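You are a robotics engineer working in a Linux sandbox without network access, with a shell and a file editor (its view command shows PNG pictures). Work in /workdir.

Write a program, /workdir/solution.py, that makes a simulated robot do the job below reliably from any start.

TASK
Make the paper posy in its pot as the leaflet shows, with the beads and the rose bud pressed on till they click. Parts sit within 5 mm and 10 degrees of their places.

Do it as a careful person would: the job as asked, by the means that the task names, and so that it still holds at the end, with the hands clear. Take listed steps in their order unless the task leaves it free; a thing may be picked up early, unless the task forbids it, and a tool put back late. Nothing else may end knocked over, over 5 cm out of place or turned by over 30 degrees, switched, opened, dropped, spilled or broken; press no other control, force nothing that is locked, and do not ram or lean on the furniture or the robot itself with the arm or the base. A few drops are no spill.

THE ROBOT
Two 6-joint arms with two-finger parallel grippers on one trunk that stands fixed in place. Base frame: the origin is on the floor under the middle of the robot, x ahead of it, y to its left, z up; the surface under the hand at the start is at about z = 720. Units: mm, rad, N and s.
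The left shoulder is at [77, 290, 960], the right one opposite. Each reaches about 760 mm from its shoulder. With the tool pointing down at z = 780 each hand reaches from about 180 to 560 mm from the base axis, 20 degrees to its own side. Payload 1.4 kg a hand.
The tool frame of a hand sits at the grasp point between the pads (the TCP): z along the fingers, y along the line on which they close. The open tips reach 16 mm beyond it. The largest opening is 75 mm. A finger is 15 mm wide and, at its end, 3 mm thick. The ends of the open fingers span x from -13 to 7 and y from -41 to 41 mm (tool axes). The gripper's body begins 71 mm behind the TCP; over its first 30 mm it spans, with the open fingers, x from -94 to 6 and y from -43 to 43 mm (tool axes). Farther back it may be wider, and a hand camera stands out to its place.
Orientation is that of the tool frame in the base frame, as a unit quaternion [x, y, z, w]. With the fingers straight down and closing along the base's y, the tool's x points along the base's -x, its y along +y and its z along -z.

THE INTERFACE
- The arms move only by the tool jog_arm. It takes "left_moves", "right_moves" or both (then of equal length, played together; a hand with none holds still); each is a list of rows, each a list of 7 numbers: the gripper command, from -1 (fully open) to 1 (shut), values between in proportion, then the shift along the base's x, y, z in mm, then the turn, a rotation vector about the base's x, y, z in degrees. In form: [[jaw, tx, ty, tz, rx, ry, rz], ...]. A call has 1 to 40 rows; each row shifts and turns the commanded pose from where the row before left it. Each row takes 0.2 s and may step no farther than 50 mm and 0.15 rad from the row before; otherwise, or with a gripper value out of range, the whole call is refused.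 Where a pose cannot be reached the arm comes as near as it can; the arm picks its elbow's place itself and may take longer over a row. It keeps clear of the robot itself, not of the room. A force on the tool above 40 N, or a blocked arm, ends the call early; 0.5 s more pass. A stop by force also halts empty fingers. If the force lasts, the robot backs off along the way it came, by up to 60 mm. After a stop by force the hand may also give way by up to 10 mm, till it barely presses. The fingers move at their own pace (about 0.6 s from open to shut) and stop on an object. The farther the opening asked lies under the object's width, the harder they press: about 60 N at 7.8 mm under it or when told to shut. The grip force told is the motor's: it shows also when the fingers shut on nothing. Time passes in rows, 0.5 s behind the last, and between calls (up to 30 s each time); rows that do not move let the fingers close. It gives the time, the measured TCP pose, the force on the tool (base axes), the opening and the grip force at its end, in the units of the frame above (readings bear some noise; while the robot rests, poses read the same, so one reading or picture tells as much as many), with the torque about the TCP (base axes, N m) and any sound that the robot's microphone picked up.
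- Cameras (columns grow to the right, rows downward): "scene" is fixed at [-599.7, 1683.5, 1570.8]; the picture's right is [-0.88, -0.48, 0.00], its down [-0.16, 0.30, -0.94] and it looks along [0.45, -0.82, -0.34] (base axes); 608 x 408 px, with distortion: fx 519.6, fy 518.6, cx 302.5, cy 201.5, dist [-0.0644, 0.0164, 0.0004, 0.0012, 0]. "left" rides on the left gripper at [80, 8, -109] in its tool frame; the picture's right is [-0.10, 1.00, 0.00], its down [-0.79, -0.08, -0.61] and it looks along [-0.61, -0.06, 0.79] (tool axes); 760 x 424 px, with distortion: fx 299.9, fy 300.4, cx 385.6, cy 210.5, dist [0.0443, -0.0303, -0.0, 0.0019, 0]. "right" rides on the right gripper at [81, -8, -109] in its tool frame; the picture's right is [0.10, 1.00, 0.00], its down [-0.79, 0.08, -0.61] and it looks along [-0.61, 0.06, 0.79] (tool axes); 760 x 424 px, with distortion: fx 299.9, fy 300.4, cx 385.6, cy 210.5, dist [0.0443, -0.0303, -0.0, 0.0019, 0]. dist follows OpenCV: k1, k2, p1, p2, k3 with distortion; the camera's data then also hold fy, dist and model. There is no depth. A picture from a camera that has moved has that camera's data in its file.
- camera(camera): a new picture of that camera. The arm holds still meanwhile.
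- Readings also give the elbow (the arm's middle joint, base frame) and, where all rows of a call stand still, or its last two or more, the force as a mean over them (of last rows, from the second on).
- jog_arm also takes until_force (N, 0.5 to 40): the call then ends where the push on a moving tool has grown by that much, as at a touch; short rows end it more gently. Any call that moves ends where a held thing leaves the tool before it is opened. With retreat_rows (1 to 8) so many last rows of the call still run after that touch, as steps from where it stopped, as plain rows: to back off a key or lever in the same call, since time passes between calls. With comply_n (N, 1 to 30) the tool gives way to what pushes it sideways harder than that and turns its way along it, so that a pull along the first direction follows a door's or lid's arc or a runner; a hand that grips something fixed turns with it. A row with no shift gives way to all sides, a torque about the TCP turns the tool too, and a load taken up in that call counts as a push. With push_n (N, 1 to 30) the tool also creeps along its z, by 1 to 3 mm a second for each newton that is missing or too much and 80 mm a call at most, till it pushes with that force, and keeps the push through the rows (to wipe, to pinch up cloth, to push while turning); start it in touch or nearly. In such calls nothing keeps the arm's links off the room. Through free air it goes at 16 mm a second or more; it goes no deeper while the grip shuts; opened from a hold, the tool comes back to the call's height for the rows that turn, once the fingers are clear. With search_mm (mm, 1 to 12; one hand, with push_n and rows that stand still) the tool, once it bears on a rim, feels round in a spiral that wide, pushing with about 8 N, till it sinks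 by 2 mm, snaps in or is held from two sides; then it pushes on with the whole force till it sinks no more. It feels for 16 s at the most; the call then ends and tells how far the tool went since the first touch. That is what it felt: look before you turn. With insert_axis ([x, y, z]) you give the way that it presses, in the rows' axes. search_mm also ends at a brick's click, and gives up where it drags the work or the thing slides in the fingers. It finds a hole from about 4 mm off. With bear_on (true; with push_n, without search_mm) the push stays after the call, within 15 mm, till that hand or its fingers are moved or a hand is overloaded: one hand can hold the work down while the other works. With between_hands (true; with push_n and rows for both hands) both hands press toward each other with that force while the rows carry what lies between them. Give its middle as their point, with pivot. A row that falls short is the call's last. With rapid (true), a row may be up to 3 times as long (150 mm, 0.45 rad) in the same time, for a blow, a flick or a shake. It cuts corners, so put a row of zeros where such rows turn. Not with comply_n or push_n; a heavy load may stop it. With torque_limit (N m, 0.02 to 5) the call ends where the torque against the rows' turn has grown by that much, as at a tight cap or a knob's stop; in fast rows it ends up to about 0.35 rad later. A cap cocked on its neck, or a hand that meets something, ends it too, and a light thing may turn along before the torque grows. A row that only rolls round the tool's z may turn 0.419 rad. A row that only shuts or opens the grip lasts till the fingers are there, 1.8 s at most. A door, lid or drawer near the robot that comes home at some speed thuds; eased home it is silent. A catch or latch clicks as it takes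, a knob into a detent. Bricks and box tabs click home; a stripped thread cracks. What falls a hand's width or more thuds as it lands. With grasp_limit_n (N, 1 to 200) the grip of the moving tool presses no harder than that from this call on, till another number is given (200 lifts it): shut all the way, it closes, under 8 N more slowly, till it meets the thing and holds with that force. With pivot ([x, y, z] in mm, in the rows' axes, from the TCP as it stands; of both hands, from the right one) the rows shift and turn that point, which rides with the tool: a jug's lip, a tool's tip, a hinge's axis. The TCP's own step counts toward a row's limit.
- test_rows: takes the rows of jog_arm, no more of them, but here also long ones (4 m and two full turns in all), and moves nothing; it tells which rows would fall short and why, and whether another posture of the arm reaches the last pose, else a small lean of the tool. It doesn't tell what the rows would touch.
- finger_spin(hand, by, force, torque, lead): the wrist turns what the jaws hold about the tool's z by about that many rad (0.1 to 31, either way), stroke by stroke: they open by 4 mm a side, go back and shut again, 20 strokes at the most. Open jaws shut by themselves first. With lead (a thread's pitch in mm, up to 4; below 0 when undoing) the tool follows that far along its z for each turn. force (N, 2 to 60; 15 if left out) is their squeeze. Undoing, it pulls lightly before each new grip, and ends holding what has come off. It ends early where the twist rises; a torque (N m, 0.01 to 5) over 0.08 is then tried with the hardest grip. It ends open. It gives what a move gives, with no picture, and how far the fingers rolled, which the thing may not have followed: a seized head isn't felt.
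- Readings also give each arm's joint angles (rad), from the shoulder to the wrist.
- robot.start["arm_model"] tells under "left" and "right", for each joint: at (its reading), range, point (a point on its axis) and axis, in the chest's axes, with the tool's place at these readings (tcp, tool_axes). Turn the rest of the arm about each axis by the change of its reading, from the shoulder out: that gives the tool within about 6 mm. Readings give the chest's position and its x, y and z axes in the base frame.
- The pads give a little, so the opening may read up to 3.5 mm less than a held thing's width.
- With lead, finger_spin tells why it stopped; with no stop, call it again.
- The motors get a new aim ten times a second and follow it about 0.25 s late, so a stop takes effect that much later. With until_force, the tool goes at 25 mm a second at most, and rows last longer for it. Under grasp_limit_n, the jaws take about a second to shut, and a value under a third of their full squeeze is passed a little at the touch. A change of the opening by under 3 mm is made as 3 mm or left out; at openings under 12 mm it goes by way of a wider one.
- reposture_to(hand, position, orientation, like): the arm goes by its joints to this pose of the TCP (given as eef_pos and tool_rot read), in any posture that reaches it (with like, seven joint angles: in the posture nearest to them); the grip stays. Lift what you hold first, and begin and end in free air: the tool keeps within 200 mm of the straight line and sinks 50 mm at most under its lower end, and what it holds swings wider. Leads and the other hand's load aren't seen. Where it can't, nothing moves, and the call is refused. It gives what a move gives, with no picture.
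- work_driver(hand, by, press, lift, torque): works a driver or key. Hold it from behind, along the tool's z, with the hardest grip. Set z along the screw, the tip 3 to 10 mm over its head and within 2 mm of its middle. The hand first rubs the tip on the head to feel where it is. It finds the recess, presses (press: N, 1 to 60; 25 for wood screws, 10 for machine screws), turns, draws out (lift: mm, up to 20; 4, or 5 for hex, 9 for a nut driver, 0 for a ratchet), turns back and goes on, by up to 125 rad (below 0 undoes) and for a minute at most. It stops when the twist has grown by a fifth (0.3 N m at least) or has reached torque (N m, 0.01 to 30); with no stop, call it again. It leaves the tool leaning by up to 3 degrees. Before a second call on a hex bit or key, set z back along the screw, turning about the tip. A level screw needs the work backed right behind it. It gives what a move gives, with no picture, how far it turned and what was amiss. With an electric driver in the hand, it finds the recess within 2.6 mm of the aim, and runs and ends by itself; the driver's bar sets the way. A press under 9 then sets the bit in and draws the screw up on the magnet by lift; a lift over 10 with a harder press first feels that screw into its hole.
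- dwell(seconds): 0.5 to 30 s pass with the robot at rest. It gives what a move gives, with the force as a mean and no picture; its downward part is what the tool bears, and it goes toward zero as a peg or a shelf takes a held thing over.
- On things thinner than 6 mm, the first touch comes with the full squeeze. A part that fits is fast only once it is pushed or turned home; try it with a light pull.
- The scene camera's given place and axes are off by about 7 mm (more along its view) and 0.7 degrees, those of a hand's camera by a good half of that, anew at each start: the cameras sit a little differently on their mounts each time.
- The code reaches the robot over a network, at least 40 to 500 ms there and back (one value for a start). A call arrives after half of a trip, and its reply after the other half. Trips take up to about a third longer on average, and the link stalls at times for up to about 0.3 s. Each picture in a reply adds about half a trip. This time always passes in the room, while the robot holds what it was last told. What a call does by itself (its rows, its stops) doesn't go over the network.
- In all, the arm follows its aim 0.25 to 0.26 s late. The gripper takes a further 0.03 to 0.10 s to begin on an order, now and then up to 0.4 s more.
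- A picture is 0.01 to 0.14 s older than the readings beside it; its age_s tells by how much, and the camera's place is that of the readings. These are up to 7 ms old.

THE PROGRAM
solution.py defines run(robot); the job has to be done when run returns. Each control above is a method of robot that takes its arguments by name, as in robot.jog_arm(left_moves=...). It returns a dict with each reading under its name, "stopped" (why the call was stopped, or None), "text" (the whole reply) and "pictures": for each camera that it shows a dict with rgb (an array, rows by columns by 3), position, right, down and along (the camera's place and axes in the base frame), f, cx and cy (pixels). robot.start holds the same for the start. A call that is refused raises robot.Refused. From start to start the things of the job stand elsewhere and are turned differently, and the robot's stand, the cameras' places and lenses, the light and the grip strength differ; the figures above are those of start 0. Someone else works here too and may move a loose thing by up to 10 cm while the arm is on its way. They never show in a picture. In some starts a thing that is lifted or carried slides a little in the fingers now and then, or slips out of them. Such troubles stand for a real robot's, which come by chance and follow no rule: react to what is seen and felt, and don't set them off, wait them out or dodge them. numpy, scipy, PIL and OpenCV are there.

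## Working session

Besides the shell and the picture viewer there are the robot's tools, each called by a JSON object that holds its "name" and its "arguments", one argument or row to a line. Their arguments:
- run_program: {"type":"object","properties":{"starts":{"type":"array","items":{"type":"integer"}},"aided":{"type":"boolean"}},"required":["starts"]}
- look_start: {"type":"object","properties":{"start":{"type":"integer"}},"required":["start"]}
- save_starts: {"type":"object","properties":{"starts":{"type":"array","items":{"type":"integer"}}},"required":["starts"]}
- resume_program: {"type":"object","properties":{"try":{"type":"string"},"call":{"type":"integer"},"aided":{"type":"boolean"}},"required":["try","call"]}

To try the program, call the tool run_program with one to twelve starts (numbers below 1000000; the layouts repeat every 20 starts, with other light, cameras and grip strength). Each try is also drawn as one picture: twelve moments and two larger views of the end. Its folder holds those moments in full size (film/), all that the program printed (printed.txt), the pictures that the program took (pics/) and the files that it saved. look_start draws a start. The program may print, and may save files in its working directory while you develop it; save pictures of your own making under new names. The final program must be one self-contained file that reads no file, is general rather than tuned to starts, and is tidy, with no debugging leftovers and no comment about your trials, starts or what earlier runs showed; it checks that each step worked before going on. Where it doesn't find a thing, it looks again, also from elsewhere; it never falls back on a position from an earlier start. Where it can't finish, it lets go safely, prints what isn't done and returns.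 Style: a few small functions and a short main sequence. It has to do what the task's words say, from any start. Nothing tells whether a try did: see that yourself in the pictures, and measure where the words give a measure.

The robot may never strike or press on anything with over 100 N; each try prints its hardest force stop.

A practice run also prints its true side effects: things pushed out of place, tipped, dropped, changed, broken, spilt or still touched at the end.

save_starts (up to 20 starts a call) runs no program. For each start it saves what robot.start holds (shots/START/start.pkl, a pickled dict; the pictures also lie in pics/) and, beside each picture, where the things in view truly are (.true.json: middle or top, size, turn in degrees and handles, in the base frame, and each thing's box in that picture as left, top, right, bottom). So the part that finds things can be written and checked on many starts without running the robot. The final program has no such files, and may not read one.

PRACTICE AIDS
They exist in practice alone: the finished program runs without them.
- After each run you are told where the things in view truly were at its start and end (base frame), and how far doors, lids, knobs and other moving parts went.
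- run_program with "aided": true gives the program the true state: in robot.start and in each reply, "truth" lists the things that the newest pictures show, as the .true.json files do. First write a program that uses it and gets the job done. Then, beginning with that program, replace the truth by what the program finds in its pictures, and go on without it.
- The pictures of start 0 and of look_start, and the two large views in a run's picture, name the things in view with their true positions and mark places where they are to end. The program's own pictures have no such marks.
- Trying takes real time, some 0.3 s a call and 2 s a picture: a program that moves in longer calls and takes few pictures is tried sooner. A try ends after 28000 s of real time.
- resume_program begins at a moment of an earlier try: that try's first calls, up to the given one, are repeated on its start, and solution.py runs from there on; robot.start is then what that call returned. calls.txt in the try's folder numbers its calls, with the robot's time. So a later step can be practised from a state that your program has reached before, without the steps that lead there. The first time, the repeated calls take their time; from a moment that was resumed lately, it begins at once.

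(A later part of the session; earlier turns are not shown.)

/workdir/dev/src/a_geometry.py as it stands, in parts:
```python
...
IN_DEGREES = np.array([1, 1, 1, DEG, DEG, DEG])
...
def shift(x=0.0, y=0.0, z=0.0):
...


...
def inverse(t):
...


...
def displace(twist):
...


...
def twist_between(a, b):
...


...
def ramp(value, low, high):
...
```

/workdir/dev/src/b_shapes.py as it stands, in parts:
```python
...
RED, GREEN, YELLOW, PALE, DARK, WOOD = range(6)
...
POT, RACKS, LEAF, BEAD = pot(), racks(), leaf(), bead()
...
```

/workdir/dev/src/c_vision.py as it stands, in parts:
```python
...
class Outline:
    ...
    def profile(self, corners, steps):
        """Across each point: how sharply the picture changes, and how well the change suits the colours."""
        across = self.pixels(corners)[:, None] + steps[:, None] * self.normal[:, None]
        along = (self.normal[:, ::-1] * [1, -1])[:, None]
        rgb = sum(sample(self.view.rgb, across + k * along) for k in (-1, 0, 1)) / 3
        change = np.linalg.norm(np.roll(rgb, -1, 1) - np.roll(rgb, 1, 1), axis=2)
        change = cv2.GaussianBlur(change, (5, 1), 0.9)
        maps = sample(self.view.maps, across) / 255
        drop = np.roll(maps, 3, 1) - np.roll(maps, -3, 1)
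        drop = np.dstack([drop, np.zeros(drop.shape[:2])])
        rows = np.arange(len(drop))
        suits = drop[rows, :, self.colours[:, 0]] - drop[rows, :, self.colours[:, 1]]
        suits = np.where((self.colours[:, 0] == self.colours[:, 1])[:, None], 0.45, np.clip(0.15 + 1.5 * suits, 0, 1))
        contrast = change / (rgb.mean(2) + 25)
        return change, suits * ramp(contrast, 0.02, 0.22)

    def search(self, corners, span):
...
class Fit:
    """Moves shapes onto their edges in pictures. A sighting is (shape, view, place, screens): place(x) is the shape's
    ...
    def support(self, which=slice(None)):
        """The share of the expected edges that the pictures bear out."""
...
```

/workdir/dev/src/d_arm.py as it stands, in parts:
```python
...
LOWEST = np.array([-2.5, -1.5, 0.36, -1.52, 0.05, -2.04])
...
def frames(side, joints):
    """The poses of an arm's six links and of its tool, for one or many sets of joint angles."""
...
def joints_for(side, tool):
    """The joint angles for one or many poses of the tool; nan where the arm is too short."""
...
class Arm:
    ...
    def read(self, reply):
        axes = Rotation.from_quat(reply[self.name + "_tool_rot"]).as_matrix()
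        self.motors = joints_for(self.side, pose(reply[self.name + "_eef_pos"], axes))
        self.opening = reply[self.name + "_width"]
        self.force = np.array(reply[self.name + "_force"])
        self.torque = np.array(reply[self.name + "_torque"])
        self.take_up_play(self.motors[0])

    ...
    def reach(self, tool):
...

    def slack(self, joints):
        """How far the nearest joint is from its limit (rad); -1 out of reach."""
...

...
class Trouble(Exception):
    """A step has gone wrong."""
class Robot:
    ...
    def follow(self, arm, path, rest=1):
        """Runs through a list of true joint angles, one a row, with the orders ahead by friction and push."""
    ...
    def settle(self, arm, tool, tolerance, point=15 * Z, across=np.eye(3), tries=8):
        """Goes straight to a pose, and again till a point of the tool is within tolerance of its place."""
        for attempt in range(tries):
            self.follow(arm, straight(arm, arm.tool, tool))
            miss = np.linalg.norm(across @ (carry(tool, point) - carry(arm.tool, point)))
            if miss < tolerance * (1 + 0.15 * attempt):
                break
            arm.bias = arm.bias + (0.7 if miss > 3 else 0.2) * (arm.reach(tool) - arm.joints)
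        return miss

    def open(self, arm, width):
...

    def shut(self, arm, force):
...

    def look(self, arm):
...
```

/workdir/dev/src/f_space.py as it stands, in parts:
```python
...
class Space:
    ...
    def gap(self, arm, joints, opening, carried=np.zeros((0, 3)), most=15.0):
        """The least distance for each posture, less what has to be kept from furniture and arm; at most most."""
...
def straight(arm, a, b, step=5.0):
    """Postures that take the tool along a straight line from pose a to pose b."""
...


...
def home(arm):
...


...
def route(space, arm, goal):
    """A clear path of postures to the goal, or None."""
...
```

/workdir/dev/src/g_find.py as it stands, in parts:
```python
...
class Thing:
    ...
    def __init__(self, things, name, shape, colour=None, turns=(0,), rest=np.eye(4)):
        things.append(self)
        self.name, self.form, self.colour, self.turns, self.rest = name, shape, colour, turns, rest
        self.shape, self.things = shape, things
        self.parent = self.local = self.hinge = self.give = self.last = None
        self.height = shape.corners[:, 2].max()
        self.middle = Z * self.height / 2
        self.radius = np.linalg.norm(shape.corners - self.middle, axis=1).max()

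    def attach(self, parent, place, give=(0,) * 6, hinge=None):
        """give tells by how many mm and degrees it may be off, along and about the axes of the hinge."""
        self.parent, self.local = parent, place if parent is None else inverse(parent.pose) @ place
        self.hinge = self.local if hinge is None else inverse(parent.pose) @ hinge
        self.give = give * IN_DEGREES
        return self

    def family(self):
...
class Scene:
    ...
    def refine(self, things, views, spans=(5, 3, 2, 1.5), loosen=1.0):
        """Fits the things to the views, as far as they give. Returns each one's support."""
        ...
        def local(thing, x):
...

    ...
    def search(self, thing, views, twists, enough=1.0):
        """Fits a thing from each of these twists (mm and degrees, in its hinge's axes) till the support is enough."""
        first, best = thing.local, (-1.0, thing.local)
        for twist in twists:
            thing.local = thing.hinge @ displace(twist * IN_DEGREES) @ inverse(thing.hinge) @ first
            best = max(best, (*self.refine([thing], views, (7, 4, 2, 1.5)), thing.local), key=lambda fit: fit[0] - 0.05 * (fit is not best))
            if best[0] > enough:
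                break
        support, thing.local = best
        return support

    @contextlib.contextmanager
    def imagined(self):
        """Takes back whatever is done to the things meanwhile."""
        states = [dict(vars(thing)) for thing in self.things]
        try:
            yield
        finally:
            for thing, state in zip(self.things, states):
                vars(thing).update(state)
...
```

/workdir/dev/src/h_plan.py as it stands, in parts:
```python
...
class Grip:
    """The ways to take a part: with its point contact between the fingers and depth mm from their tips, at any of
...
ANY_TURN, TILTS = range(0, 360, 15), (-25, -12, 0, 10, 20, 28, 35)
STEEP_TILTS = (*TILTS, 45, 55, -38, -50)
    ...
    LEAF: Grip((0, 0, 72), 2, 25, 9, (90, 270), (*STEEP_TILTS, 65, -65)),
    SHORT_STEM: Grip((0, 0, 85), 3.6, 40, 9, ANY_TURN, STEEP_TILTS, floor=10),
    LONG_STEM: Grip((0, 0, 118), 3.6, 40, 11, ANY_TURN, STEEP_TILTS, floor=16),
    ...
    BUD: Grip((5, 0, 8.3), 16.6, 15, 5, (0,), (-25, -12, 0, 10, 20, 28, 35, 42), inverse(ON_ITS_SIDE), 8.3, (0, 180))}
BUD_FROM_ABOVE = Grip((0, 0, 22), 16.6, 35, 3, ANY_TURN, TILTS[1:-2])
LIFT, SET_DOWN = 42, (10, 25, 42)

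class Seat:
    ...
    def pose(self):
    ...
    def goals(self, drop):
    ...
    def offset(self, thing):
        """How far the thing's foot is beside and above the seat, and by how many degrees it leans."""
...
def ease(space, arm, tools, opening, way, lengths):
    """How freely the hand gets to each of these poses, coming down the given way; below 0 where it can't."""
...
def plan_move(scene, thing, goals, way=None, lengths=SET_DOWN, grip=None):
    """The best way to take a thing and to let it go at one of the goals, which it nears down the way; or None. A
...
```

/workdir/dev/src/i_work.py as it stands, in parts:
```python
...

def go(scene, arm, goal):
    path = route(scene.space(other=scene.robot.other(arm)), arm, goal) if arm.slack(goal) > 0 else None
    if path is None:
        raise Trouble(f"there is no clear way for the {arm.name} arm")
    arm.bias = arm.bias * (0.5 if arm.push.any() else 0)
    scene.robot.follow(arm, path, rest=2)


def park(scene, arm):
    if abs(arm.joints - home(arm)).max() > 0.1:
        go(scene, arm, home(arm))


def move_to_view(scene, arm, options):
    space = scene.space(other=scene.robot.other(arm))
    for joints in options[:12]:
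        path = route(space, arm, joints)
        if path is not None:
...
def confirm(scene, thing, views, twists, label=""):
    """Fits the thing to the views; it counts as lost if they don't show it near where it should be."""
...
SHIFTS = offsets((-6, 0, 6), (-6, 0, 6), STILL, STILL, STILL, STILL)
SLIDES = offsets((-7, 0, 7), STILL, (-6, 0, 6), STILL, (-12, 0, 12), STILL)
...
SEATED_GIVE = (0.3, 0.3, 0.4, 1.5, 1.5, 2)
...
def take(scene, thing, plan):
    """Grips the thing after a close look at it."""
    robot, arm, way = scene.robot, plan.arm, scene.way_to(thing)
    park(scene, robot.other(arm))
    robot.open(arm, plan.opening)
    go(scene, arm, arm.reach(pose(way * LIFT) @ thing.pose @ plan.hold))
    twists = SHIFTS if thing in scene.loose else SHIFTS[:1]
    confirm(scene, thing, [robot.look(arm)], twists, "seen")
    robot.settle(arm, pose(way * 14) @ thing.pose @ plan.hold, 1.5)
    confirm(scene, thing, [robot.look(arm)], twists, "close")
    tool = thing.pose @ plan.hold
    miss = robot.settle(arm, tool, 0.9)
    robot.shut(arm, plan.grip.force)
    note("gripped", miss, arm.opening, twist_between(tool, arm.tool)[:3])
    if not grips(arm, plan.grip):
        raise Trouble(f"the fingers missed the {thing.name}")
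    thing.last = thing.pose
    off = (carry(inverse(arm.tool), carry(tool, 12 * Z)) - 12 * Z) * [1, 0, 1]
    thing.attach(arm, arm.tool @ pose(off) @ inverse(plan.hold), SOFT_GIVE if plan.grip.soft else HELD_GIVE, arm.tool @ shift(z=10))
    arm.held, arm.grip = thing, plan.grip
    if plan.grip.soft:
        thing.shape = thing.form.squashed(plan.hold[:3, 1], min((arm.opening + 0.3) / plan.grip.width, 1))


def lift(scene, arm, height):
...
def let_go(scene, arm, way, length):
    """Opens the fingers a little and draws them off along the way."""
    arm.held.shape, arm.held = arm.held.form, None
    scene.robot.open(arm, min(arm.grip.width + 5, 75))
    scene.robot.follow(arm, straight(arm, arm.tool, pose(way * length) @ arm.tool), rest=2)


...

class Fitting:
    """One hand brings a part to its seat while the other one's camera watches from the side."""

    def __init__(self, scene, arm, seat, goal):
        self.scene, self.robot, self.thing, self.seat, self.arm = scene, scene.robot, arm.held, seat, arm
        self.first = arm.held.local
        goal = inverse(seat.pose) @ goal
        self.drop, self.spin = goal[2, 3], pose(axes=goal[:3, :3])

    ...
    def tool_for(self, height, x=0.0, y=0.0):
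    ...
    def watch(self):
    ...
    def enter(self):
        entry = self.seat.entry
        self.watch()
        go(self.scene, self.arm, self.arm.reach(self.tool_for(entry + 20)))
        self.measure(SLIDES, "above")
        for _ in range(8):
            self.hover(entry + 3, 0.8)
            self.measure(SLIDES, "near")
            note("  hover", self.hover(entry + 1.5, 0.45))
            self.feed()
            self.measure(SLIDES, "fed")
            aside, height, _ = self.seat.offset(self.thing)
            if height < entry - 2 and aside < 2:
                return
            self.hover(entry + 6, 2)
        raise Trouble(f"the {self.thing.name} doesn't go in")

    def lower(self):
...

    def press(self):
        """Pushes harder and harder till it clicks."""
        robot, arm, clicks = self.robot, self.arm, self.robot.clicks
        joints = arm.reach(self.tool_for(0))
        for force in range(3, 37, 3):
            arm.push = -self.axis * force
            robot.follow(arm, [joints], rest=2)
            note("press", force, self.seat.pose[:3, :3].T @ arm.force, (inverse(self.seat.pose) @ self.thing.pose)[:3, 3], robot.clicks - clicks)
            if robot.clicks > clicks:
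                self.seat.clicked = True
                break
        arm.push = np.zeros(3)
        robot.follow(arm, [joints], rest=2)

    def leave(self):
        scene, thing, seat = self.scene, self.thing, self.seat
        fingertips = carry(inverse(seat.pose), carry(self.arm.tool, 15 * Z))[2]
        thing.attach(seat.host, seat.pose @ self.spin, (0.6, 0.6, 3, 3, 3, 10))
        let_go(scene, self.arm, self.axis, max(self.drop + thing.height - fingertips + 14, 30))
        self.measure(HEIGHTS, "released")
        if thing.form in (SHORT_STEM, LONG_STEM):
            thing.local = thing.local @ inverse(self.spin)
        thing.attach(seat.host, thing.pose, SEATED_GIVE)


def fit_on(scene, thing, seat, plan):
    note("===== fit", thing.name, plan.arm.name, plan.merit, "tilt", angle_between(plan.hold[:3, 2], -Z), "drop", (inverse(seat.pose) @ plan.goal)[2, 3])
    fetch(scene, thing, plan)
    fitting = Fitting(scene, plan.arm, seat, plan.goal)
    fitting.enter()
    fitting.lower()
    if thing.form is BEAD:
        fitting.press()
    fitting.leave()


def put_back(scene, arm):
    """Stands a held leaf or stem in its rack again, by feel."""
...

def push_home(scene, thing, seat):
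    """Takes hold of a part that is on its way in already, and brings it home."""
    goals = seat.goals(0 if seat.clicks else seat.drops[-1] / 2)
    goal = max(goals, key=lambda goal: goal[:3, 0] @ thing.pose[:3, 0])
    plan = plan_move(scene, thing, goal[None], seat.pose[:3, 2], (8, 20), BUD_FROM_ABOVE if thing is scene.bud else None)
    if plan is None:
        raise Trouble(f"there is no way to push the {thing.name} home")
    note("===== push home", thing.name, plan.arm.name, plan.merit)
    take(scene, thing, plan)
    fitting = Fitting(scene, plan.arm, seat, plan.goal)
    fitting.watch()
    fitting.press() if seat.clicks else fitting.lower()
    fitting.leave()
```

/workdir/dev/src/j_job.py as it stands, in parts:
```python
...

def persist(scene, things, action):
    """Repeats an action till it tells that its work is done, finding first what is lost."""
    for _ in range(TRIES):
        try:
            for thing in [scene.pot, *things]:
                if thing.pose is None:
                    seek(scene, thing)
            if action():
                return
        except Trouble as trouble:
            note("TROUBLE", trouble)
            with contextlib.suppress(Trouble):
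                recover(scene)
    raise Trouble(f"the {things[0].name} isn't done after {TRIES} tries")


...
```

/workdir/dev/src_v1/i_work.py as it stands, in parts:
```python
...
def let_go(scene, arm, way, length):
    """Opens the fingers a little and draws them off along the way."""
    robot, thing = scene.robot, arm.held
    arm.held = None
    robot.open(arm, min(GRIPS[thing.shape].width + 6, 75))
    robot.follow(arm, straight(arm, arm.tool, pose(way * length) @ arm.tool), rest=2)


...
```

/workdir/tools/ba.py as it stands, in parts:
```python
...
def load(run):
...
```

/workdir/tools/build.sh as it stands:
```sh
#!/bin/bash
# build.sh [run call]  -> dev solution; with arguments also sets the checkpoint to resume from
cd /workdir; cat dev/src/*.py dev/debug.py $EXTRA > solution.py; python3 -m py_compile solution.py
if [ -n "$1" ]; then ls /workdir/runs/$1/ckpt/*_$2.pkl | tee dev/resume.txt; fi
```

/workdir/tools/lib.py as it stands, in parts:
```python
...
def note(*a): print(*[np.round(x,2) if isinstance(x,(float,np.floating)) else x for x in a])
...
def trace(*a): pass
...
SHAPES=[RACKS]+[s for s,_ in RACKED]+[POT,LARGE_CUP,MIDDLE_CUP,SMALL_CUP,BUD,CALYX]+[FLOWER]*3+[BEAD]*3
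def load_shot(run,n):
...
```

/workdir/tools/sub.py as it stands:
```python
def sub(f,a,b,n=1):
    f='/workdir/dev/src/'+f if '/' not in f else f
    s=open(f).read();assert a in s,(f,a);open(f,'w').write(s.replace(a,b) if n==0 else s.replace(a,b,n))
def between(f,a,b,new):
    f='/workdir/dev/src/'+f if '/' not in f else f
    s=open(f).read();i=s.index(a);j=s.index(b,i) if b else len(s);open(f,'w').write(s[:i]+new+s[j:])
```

```bash
cd /workdir && export OMP_NUM_THREADS=1 OPENBLAS_NUM_THREADS=1 && cat > /tmp/a1.py <<'E'
exec(open('/workdir/tools/lib.py').read())
for run in ['015_start0','015_start1','017_start0','017_start1','014_start2']:
    T=pickle.load(open(f'runs/{run}/trace.pkl','rb'));P=[]
    for a,b in zip(T,T[1:]):
        if a['arm']==b['arm'] and np.isfinite(b['joints']).all() and abs(a['goal']-b['goal']).max()<1e-9 and not b['push'].any():
            s=1 if a['arm']=='right' else -1
            f=lambda r:(frames(s,r['joints'])[-1]-frames(s,r['goal'])[-1])@[0,0,15,1]
            P.append((a['joints']-a['goal'],b['joints']-b['goal'],f(a)[:3],f(b)[:3],a['goal'][2]))
    A,B,C,D,q=[np.array(x) for x in zip(*P)]
    print(run,len(A),'joint slope',(A*B).sum(0)/(A*A).sum(0),'rms',B.std(0)*1e3,'\n   xyz slope',(C*D).sum(0)/(C*C).sum(0),'rms before',np.sqrt((C**2).mean(0)),'after',np.sqrt((D**2).mean(0)))
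    m=np.linalg.norm(C,axis=1)<3
    print('   small',m.sum(),(C*D)[m].sum(0)/(C*C)[m].sum(0),np.sqrt((C[m]**2).mean(0)),np.sqrt((D[m]**2).mean(0)))
    for lo,hi in((0,1.05),(1.05,1.5),(1.5,3)):
        k=m&(q>lo)&(q<hi)
        if k.any():print('     q',lo,k.sum(),(C*D)[k].sum(0)/(C*C)[k].sum(0),np.sqrt((D[k]**2).mean(0)))
E
python3 /tmp/a1.py
```

```text
015_start0 18 joint slope [ 0.3   0.29 -0.13  0.13  0.03  0.12] rms [0.96 2.88 5.45 5.56 1.88 2.33] 
   xyz slope [0.21 0.2  0.68] rms before [0.99 0.86 1.71] after [1.1  0.55 1.43]
   small 17 [0.21 0.19 0.61] [1.02 0.88 1.61] [1.13 0.56 1.29]
     q 0 5 [0.3  0.15 0.5 ] [0.49 0.34 1.18]
     q 1.5 12 [0.19 0.2  0.67] [1.31 0.62 1.33]
015_start1 11 joint slope [ 0.36 -0.01  0.32  0.17  0.63  0.62] rms [0.92 2.75 5.89 6.02 1.7  2.73] 
   xyz slope [ 0.68  0.73 -0.02] rms before [1.31 1.16 1.4 ] after [1.09 1.09 0.73]
   small 9 [ 0.29  0.32 -0.07] [1.01 0.86 1.4 ] [0.51 0.62 0.79]
     q 1.05 5 [ 0.64 -0.01 -0.06] [0.65 0.52 0.97]
     q 1.5 4 [ 0.02  0.53 -0.11] [0.24 0.72 0.48]
017_start0 66 joint slope [0.61 0.61 0.18 0.13 0.31 0.08] rms [1.31 3.78 6.73 5.82 2.16 2.34] 
   xyz slope [-0.01  0.4   0.14] rms before [1.18 1.04 1.76] after [0.83 0.91 1.54]
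   small 55 [0.25 0.67 0.47] [1.   1.03 1.26] [0.79 0.86 1.13]
     q 0 17 [-0.21  0.66  0.67] [0.58 0.99 1.59]
     q 1.05 3 [0.47 0.75 0.05] [0.83 1.24 0.79]
     q 1.5 35 [0.31 0.66 0.38] [0.87 0.75 0.84]
017_start1 113 joint slope [0.55 0.57 0.22 0.14 0.61 0.16] rms [1.02 3.49 6.06 4.87 2.51 2.7 ] 
   xyz slope [0.07 0.38 0.36] rms before [1.02 0.72 1.52] after [0.86 0.61 1.18]
   small 102 [0.05 0.52 0.45] [0.96 0.69 1.25] [0.86 0.6  1.04]
     q 0 12 [0.11 0.29 0.17] [0.57 0.82 1.39]
     q 1.05 17 [0.77 0.54 0.47] [1.12 0.59 1.06]
     q 1.5 73 [-0.16  0.6   0.52] [0.83 0.56 0.96]
014_start2 31 joint slope [ 0.63  0.36  0.11  0.52  0.75 -0.08] rms [1.9  2.74 2.12 4.86 3.84 3.17] 
   xyz slope [0.64 0.74 0.6 ] rms before [0.83 0.48 0.99] after [0.73 0.39 0.84]
   small 30 [0.67 0.71 0.71] [0.76 0.46 0.84] [0.72 0.35 0.83]
     q 1.05 3 [-0.49 -0.08 -0.15] [0.68 0.08 0.93]
     q 1.5 27 [0.87 0.71 0.9 ] [0.72 0.37 0.82]
```

```bash
cd /workdir && export OMP_NUM_THREADS=1 OPENBLAS_NUM_THREADS=1
cat > /tmp/e1.py <<'E'
exec(open('/workdir/tools/sub.py').read())
sub('c_vision.py','''        suits = np.where((self.colours[:, 0] == self.colours[:, 1])[:, None], 0.45, np.clip(0.15 + 1.5 * suits, 0, 1))
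        contrast = change / (rgb.mean(2) + 25)
        return change, suits * ramp(contrast, 0.02, 0.22)
''','''        pale = (self.colours.max(1, keepdims=True) == PALE) & (self.colours.min(1, keepdims=True) < 0)
        suits = np.clip(0.15 + 1.5 * suits, 0.6 * pale, 1)
        suits = np.where((self.colours[:, 0] == self.colours[:, 1])[:, None], 0.45, suits)
        contrast = change / (rgb.mean(2) + 25)
        return change, suits * ramp(contrast, 0.02, np.where(pale, 0.15, 0.22))
''')
sub('d_arm.py','''        self.motors = joints_for(self.side, pose(reply[self.name + "_eef_pos"], axes))
''','''        self.motors = joints_for(self.side, pose(reply[self.name + "_eef_pos"], axes))
        if not self.motors[2] > LOWEST[2]:
            self.motors = np.delete(reply[self.name + "_joint angles"], 2)
''')
sub('d_arm.py','(0.7 if miss > 3 else 0.2)','(0.6 if miss > 3 else 0.35)')
sub('h_plan.py','ANY_TURN, STEEP_TILTS, floor=10)','ANY_TURN, STEEP_TILTS, floor=8.3)')
sub('h_plan.py','''BUD_FROM_ABOVE = Grip((0, 0, 22), 16.6, 35, 3, ANY_TURN, TILTS[1:-2])
''','''FINGERTIPS = Grip((0, 0, 0), 0, 20, 0, ANY_TURN, (-12, 0, 10, 20))
''')
between('i_work.py','def go(','def park(','''def go(scene, arm, goal):
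    other = scene.robot.other(arm)
    path = route(scene.space(other=other), arm, goal) if arm.slack(goal) > 0 else None
    if path is None and not parked(other) and abs(goal - home(arm)).max() > 0:
        park(scene, other)
        return go(scene, arm, goal)
    if path is None:
        raise Trouble(f"there is no clear way for the {arm.name} arm")
    arm.bias = arm.bias * (0.5 if arm.push.any() else 0)
    scene.robot.follow(arm, path, rest=2)


def parked(arm):
    return abs(arm.joints - home(arm)).max() < 0.1


''')
sub('i_work.py','''    if abs(arm.joints - home(arm)).max() > 0.1:
        go(scene, arm, home(arm))''','''    if not parked(arm):
        go(scene, arm, home(arm))''')
sub('i_work.py','''        self.watch()
        go(self.scene, self.arm, self.arm.reach(self.tool_for(entry + 20)))
''','''        go(self.scene, self.arm, self.arm.reach(self.tool_for(entry + 20)))
        self.watch()
''')
between('i_work.py','    def press(self):','    def leave(self):','')
sub('i_work.py','''class Fitting:''','''def press(robot, arm, tool, axis):
    """Goes on to the pose, pushing harder and harder against the axis. Tells whether it has clicked."""
    clicks, start = robot.clicks, arm.tool
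    for force in range(3, 40, 3):
        left = (arm.tool - tool)[:3, 3] @ axis
        arm.push = -axis * force
        robot.follow(arm, [arm.reach(pose(max(left - 3, 0) * axis) @ tool)], rest=2)
        note("press", force, arm.force @ axis, arm.force, twist_between(tool, arm.tool)[:3] @ axis, twist_between(tool, arm.tool)[:3], robot.clicks - clicks)
        if robot.clicks > clicks:
            break
    arm.push = np.zeros(3)
    robot.follow(arm, [arm.reach(pose(max((arm.tool - tool)[:3, 3] @ axis, 0) * axis) @ tool)], rest=2)
    return robot.clicks > clicks


class Fitting:''')
sub('i_work.py','''    fitting.lower()
    if thing.form is BEAD:
        fitting.press()
    fitting.leave()
''','''    if thing.form is BEAD:
        seat.clicked = press(scene.robot, plan.arm, fitting.tool_for(0), fitting.axis)
    else:
        fitting.lower()
    fitting.leave()
''')
between('i_work.py','def push_home(',None,'''def push_home(scene, thing, seat):
    """Takes hold of a part that is on its way in already, and brings it home."""
    goal = max(seat.goals(seat.drops[-1] / 2), key=lambda goal: goal[:3, 0] @ thing.pose[:3, 0])
    plan = plan_move(scene, thing, goal[None], seat.pose[:3, 2], (8, 20))
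    if plan is None:
        raise Trouble(f"there is no way to push the {thing.name} home")
    note("===== push home", thing.name, plan.arm.name, plan.merit)
    take(scene, thing, plan)
    fitting = Fitting(scene, plan.arm, seat, plan.goal)
    fitting.watch()
    fitting.lower()
    fitting.leave()


def press_home(scene, thing, seat):
    """Presses on the top of a bead or bud with the shut fingers till it clicks."""
    robot, axis, space = scene.robot, seat.pose[:3, 2], scene.space([thing])
    holds = shift(z=thing.height) @ FINGERTIPS.tools
    merits = np.array([ease(space, arm, seat.pose @ holds, 0, axis, (15, 30)) - 0.2 * FINGERTIPS.tilts for arm in robot.arms])
    side, which = np.unravel_index(merits.argmax(), merits.shape)
    arm, hold = robot.arms[side], holds[which]
    note("===== press home", thing.name, arm.name, merits.max(), FINGERTIPS.tilts[which])
    if merits.max() < 0:
        raise Trouble(f"there is no way to press on the {thing.name}")
    park(scene, robot.other(arm))
    robot.open(arm, 30)
    go(scene, arm, arm.reach(seat.pose @ shift(z=30) @ hold))
    confirm(scene, scene.pot, [robot.look(arm)], SHIFTS, "over")
    confirm(scene, thing, [robot.look(arm)], SHIFTS[:1], "over")
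    robot.shut(arm, FINGERTIPS.force)
    robot.settle(arm, seat.pose @ shift(z=seat.offset(thing)[1] + 3) @ hold, 0.8)
    seat.clicked = press(robot, arm, seat.pose @ hold, axis)
    if seat.clicked:
        thing.attach(seat.host, seat.pose, SEATED_GIVE)
    robot.follow(arm, straight(arm, arm.tool, seat.pose @ shift(z=30) @ hold))
''')
sub('j_job.py','''        push_home(scene, thing, seat)
''','''        (press_home if seat.clicks else push_home)(scene, thing, seat)
''')
between('j_job.py','''        if abs(arm.joints - home(arm)).max() > 0.1:''','def persist','''        if scene.space().gap(arm, arm.joints, arm.opening, arm.carried)[0] < 10:
            back = arm.tool @ shift(z=-30) if arm.held is None else arm.tool @ pose(30 * arm.held.local[:3, 2])
            path = straight(arm, arm.tool, back)
            robot.follow(arm, [arm.joints, *path[arm.slack(path) > 0.05]])


''')
E
python3 /tmp/e1.py && cat > /tmp/f1.py <<'E'
exec(open('/workdir/tools/lib.py').read())
# in-hand flower fits from the logged pose and from perturbed ones
for run,ns in (('017_start1',(74,76,77,78,82,84,85,86,87,88,92,94,95,99)),):
  for n in ns:
    d,V=load_shot(run,n);k=d['which'][-1];sh=copy.copy(SHAPES[k])
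    if d['corners'][k] is not None: sh.corners=d['corners'][k]
    tool=d['tools'][d['parent'][k]];H=tool@d['hinge'][k];P=d['poses'][k];out=[]
    if n>=92 and n<99: 
        d0,_=load_shot(run,82);P=tool@d0['local'][d0['which'][-1]]
    for tw in SLIDES:
        P1=H@displace(tw*IN_DEGREES)@inverse(H)@P
        f=Fit([(sh,v,lambda x:H@displace(x)@inverse(H)@P1,()) for v in V],d['give'][k],(7,4,2,1.5))
        e=twist_between(inverse(H)@P,displace(f.x)@inverse(H)@P1)/IN_DEGREES
        out.append((f.support(),np.linalg.norm(e[:3]),np.linalg.norm(e[3:])))
    out=np.array(out);far=out[:,1]>3
    print(n,d['label'],'first',out[0],'best',out[out[:,0].argmax()],'best far',out[far][out[far,0].argmax()],'conv',(~far).sum())
E
python3 /tmp/f1.py; python3 /tmp/t7.py 0 1 2 3 4 5 6 7 8 9 10 13 2>&1 | grep -v leaflet
```

```text
74 lifted first [0.48 0.41 0.37] best [0.48 0.41 0.37] best far [0.45 3.82 2.  ] conv 4
76 above first [0.36 1.05 2.79] best [0.36 1.05 2.79] best far [0.35 4.43 0.46] conv 4
77 near first [0.37 1.04 3.32] best [0.37 1.08 3.32] best far [0.34 3.48 1.85] conv 4
78 fed first [0.25 1.3  2.55] best [0.25 1.3  2.55] best far [0.22 8.99 4.29] conv 3
82 lifted first [0.49 0.54 0.7 ] best [0.49 0.42 0.79] best far [ 0.34 11.57 12.77] conv 3
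84 above first [0.38 0.3  1.69] best [0.38 0.32 1.96] best far [0.26 5.51 7.6 ] conv 4
85 near first [0.47 0.46 0.83] best [0.47 0.51 0.94] best far [0.3  3.8  3.16] conv 4
86 fed first [0.29 0.46 0.13] best [0.29 0.46 0.13] best far [0.27 4.62 3.05] conv 3
87 near first [0.34 0.81 2.19] best [0.35 2.52 4.28] best far [ 0.26  9.01 11.2 ] conv 5
88 fed first [0.3  0.69 0.99] best [0.3  1.01 5.11] best far [0.28 6.34 4.38] conv 3
92 lifted first [0.5  1.02 0.92] best [0.5  1.02 0.92] best far [0.42 4.75 0.84] conv 4
94 above first [0.41 2.01 0.91] best [0.41 2.01 0.91] best far [0.35 4.   0.88] conv 2
95 near first [0.21 1.18 2.66] best [ 0.41  1.99 14.82] best far [ 0.3  13.39 14.19] conv 3
99 lifted first [0.44 0.23 0.57] best [0.44 0.23 0.57] best far [0.37 4.33 8.  ] conv 5
0 6 bench 0.36 pot 0.49 large 0.68 middl 0.65 small 0.74 bud 0.84 calyx 0.62 star  0.56 star  0.53 star  0.52 bead 0.83 bead 0.89 bead 0.83 
     1.0 0.6 0.9 0.2 - 1.7 1.1 0.6 0.5 - 0.6 -
1 7 bench 0.31 pot 0.48 large 0.67 middl 0.65 small 0.73 bud 0.88 calyx 0.58 star  0.51 star  0.57 star  0.53 bead 0.79 bead 0.85 bead 0.76 
     0.6 0.5 0.7 1.2 - 2.1 0.3 1.3 0.9 0.7 - -
2 7 bench 0.28 pot 0.45 large 0.63 middl 0.68 small 0.68 bud 0.81 calyx 0.52 star  0.49 star  0.57 star  0.47 bead 0.62 bead 0.73 bead 0.57 
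     1.6 0.6 0.7 0.7 - 2.5 2.5 2.0 2.5 - 1.4 -
3 10 bench 0.32 pot 0.45 large 0.58 middl 0.55 small 0.57 bud 0.81 calyx 0.55 star  0.54 star  0.46 star  0.19 bead 0.66 bead 0.66 bead 0.70 
     0.6 0.6 0.2 0.9 - 3.1 0.6 0.2 MISS - - 0.6
4 7 bench 0.30 pot 0.47 large 0.63 middl 0.61 small 0.68 bud 0.87 calyx 0.51 star  0.47 star  0.49 star  0.49 bead 0.78 bead 0.76 bead 0.74 
     1.0 0.5 0.3 1.9 - 1.9 0.9 1.0 0.8 - 0.8 -
5 7 bench 0.32 pot 0.49 large 0.64 middl 0.69 small 0.75 bud 0.88 calyx 0.57 star  0.64 star  0.56 star  0.58 bead 0.73 bead 0.77 bead 0.81 
     1.6 0.4 0.8 0.7 - 2.6 0.2 1.0 0.8 - - 1.0
6 7 bench 0.32 pot 0.49 large 0.57 middl 0.62 small 0.64 bud 0.87 calyx 0.52 star  0.56 star  0.58 star  0.61 bead 0.82 bead 0.81 bead 0.68 
     0.3 0.8 0.3 0.7 - 2.8 1.1 0.6 1.0 - 0.4 -
7 5 bench 0.34 pot 0.49 large 0.65 middl 0.65 small 0.66 bud 0.91 calyx 0.57 star  0.64 star  0.63 star  0.64 bead 0.75 bead 0.79 bead 0.66 
     0.3 0.7 0.2 0.5 - 1.4 1.0 0.9 0.6 - - 0.1
8 6 bench 0.30 pot 0.47 large 0.63 middl 0.59 small 0.66 bud 0.85 calyx 0.53 star  0.51 star  0.54 star  0.09 bead 0.71 bead 0.62 bead 0.69 
     0.1 0.3 0.2 0.6 - 2.6 0.9 0.9 MISS - - 0.9
9 6 bench 0.34 pot 0.45 large 0.63 middl 0.56 small 0.72 bud 0.87 calyx 0.57 star  0.50 star  0.63 star  0.59 bead 0.82 bead 0.80 bead 0.69 
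     0.5 0.4 0.6 1.2 - 2.7 1.0 0.5 0.4 0.3 - -
10 6 bench 0.28 pot 0.46 large 0.64 middl 0.57 small 0.69 bud 0.82 calyx 0.53 star  0.52 star  0.64 star  0.63 bead 0.74 bead 0.78 bead 0.84 
     2.1 0.2 0.3 1.6 - 1.5 1.8 0.6 1.8 - - 0.5
13 8 bench 0.35 pot 0.47 large 0.66 middl 0.60 small 0.74 bud 0.83 calyx 0.60 star  0.54 star  0.59 star  0.60 bead 0.82 bead 0.76 bead 0.76 
     0.6 0.5 0.6 0.6 - 2.3 0.6 0.6 0.6 - 1.2 -
```

```bash
cd /workdir && export OMP_NUM_THREADS=1 OPENBLAS_NUM_THREADS=1 && python3 tools/show.py 017_start1 77,78,85,86,88,89 32 400 1 4
```

```text
(no output)
```

View /workdir/view/a.png

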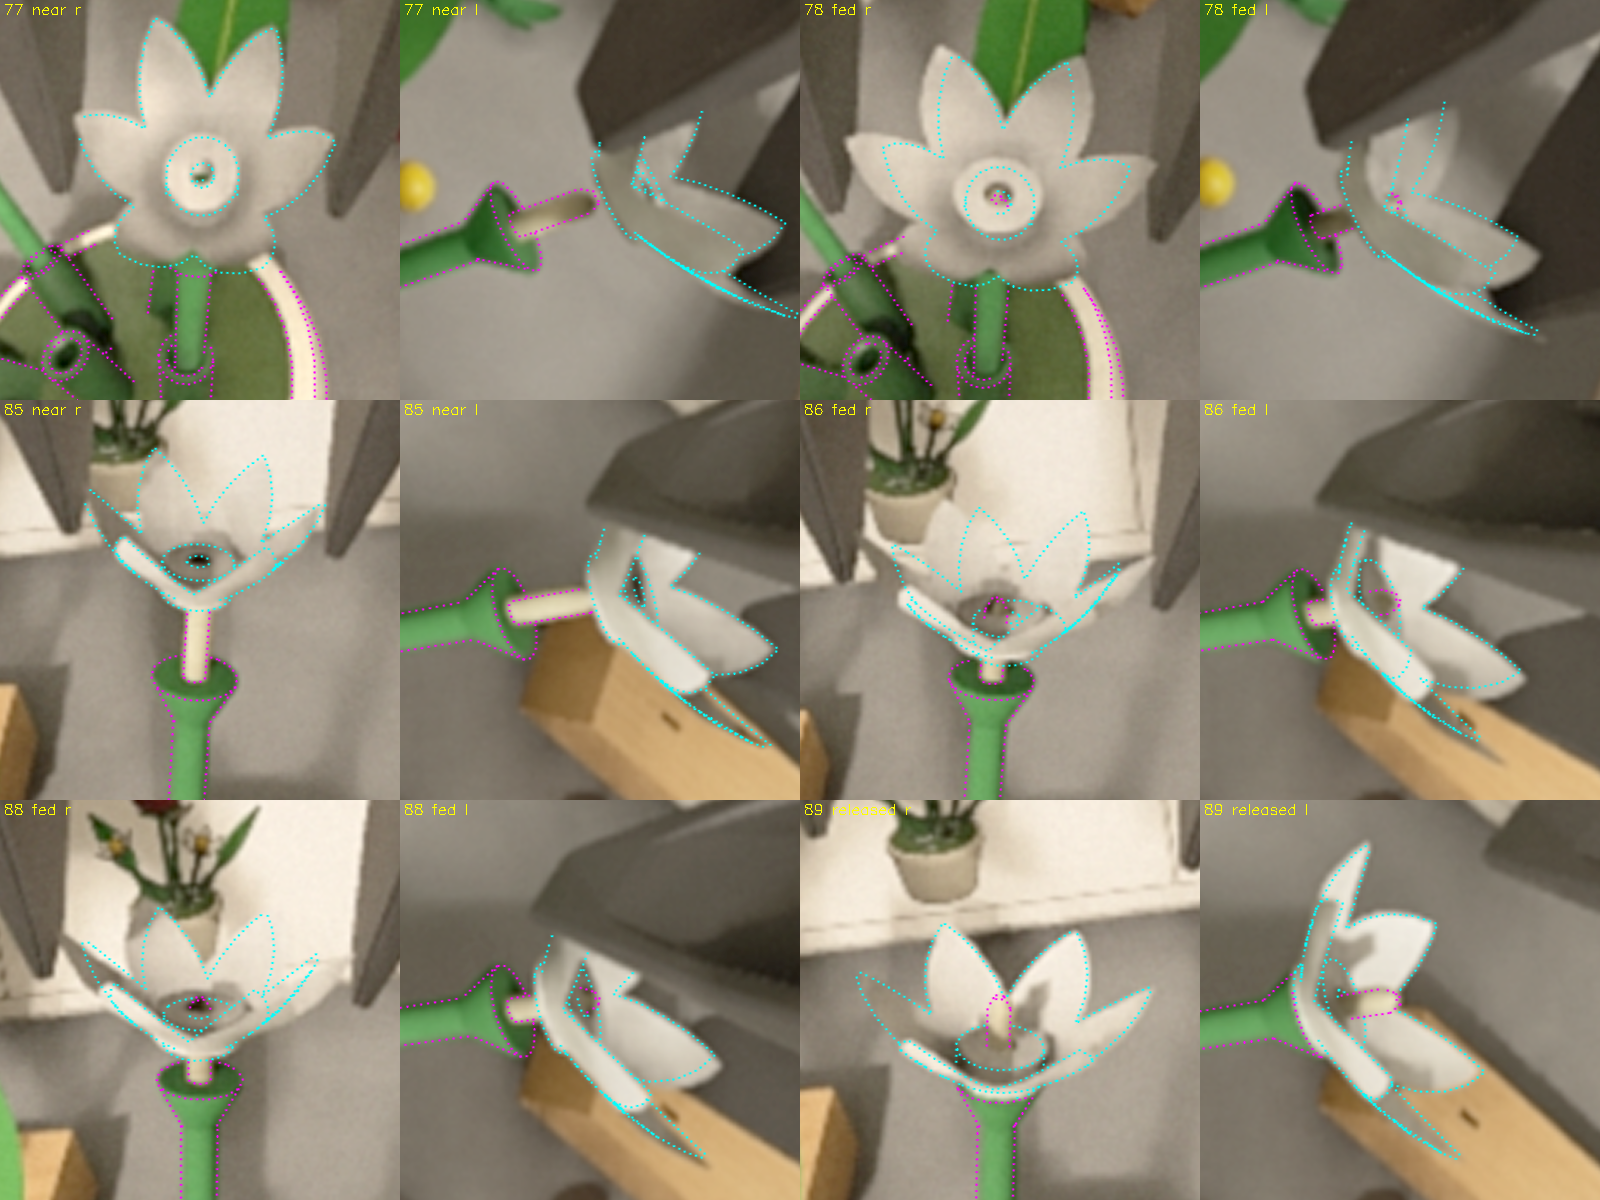

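```bash
cd /workdir && export OMP_NUM_THREADS=1 OPENBLAS_NUM_THREADS=1
cat > /tmp/e2.py <<'E'
exec(open('/workdir/tools/sub.py').read())
between('g_find.py','''        first, best = thing.local, (-1.0, thing.local)''','    @contextlib','''        first, best = thing.local, (-1.0,)
        for number, twist in enumerate(twists):
            for thing.shape in thing.forms:
                thing.local = thing.hinge @ displace(twist * IN_DEGREES) @ inverse(thing.hinge) @ first
                support, = self.refine([thing], views, (7, 4, 2, 1.5))
                best = max(best, (support - 0.07 * (number > 0), support, thing.local, thing.shape), key=lambda fit: fit[0])
            if best[0] > enough:
                break
        _, support, thing.local, thing.shape = best
        return support

''')
sub('g_find.py','''        self.shape, self.things = shape, things
''','''        self.things = things
''')
sub('g_find.py','''        self.give = give * IN_DEGREES
        return self
''','''        self.give, self.shape, self.forms = give * IN_DEGREES, self.form, [self.form]
        return self
''')
sub('g_find.py','''        self.parent = self.local = self.hinge = self.give = self.last = None
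''','''        self.parent = self.local = self.hinge = self.give = self.last = self.forms = None
        self.shape = shape
''')
sub('i_work.py','''min((arm.opening + 0.3) / plan.grip.width, 1))
''','''min((arm.opening + 0.3) / plan.grip.width, 1))
        thing.forms.append(thing.shape)
''')
sub('i_work.py','arm.held.shape, arm.held = arm.held.form, None','arm.held = None')
E
python3 /tmp/e2.py && tools/build.sh
```

```text
(no output)
```

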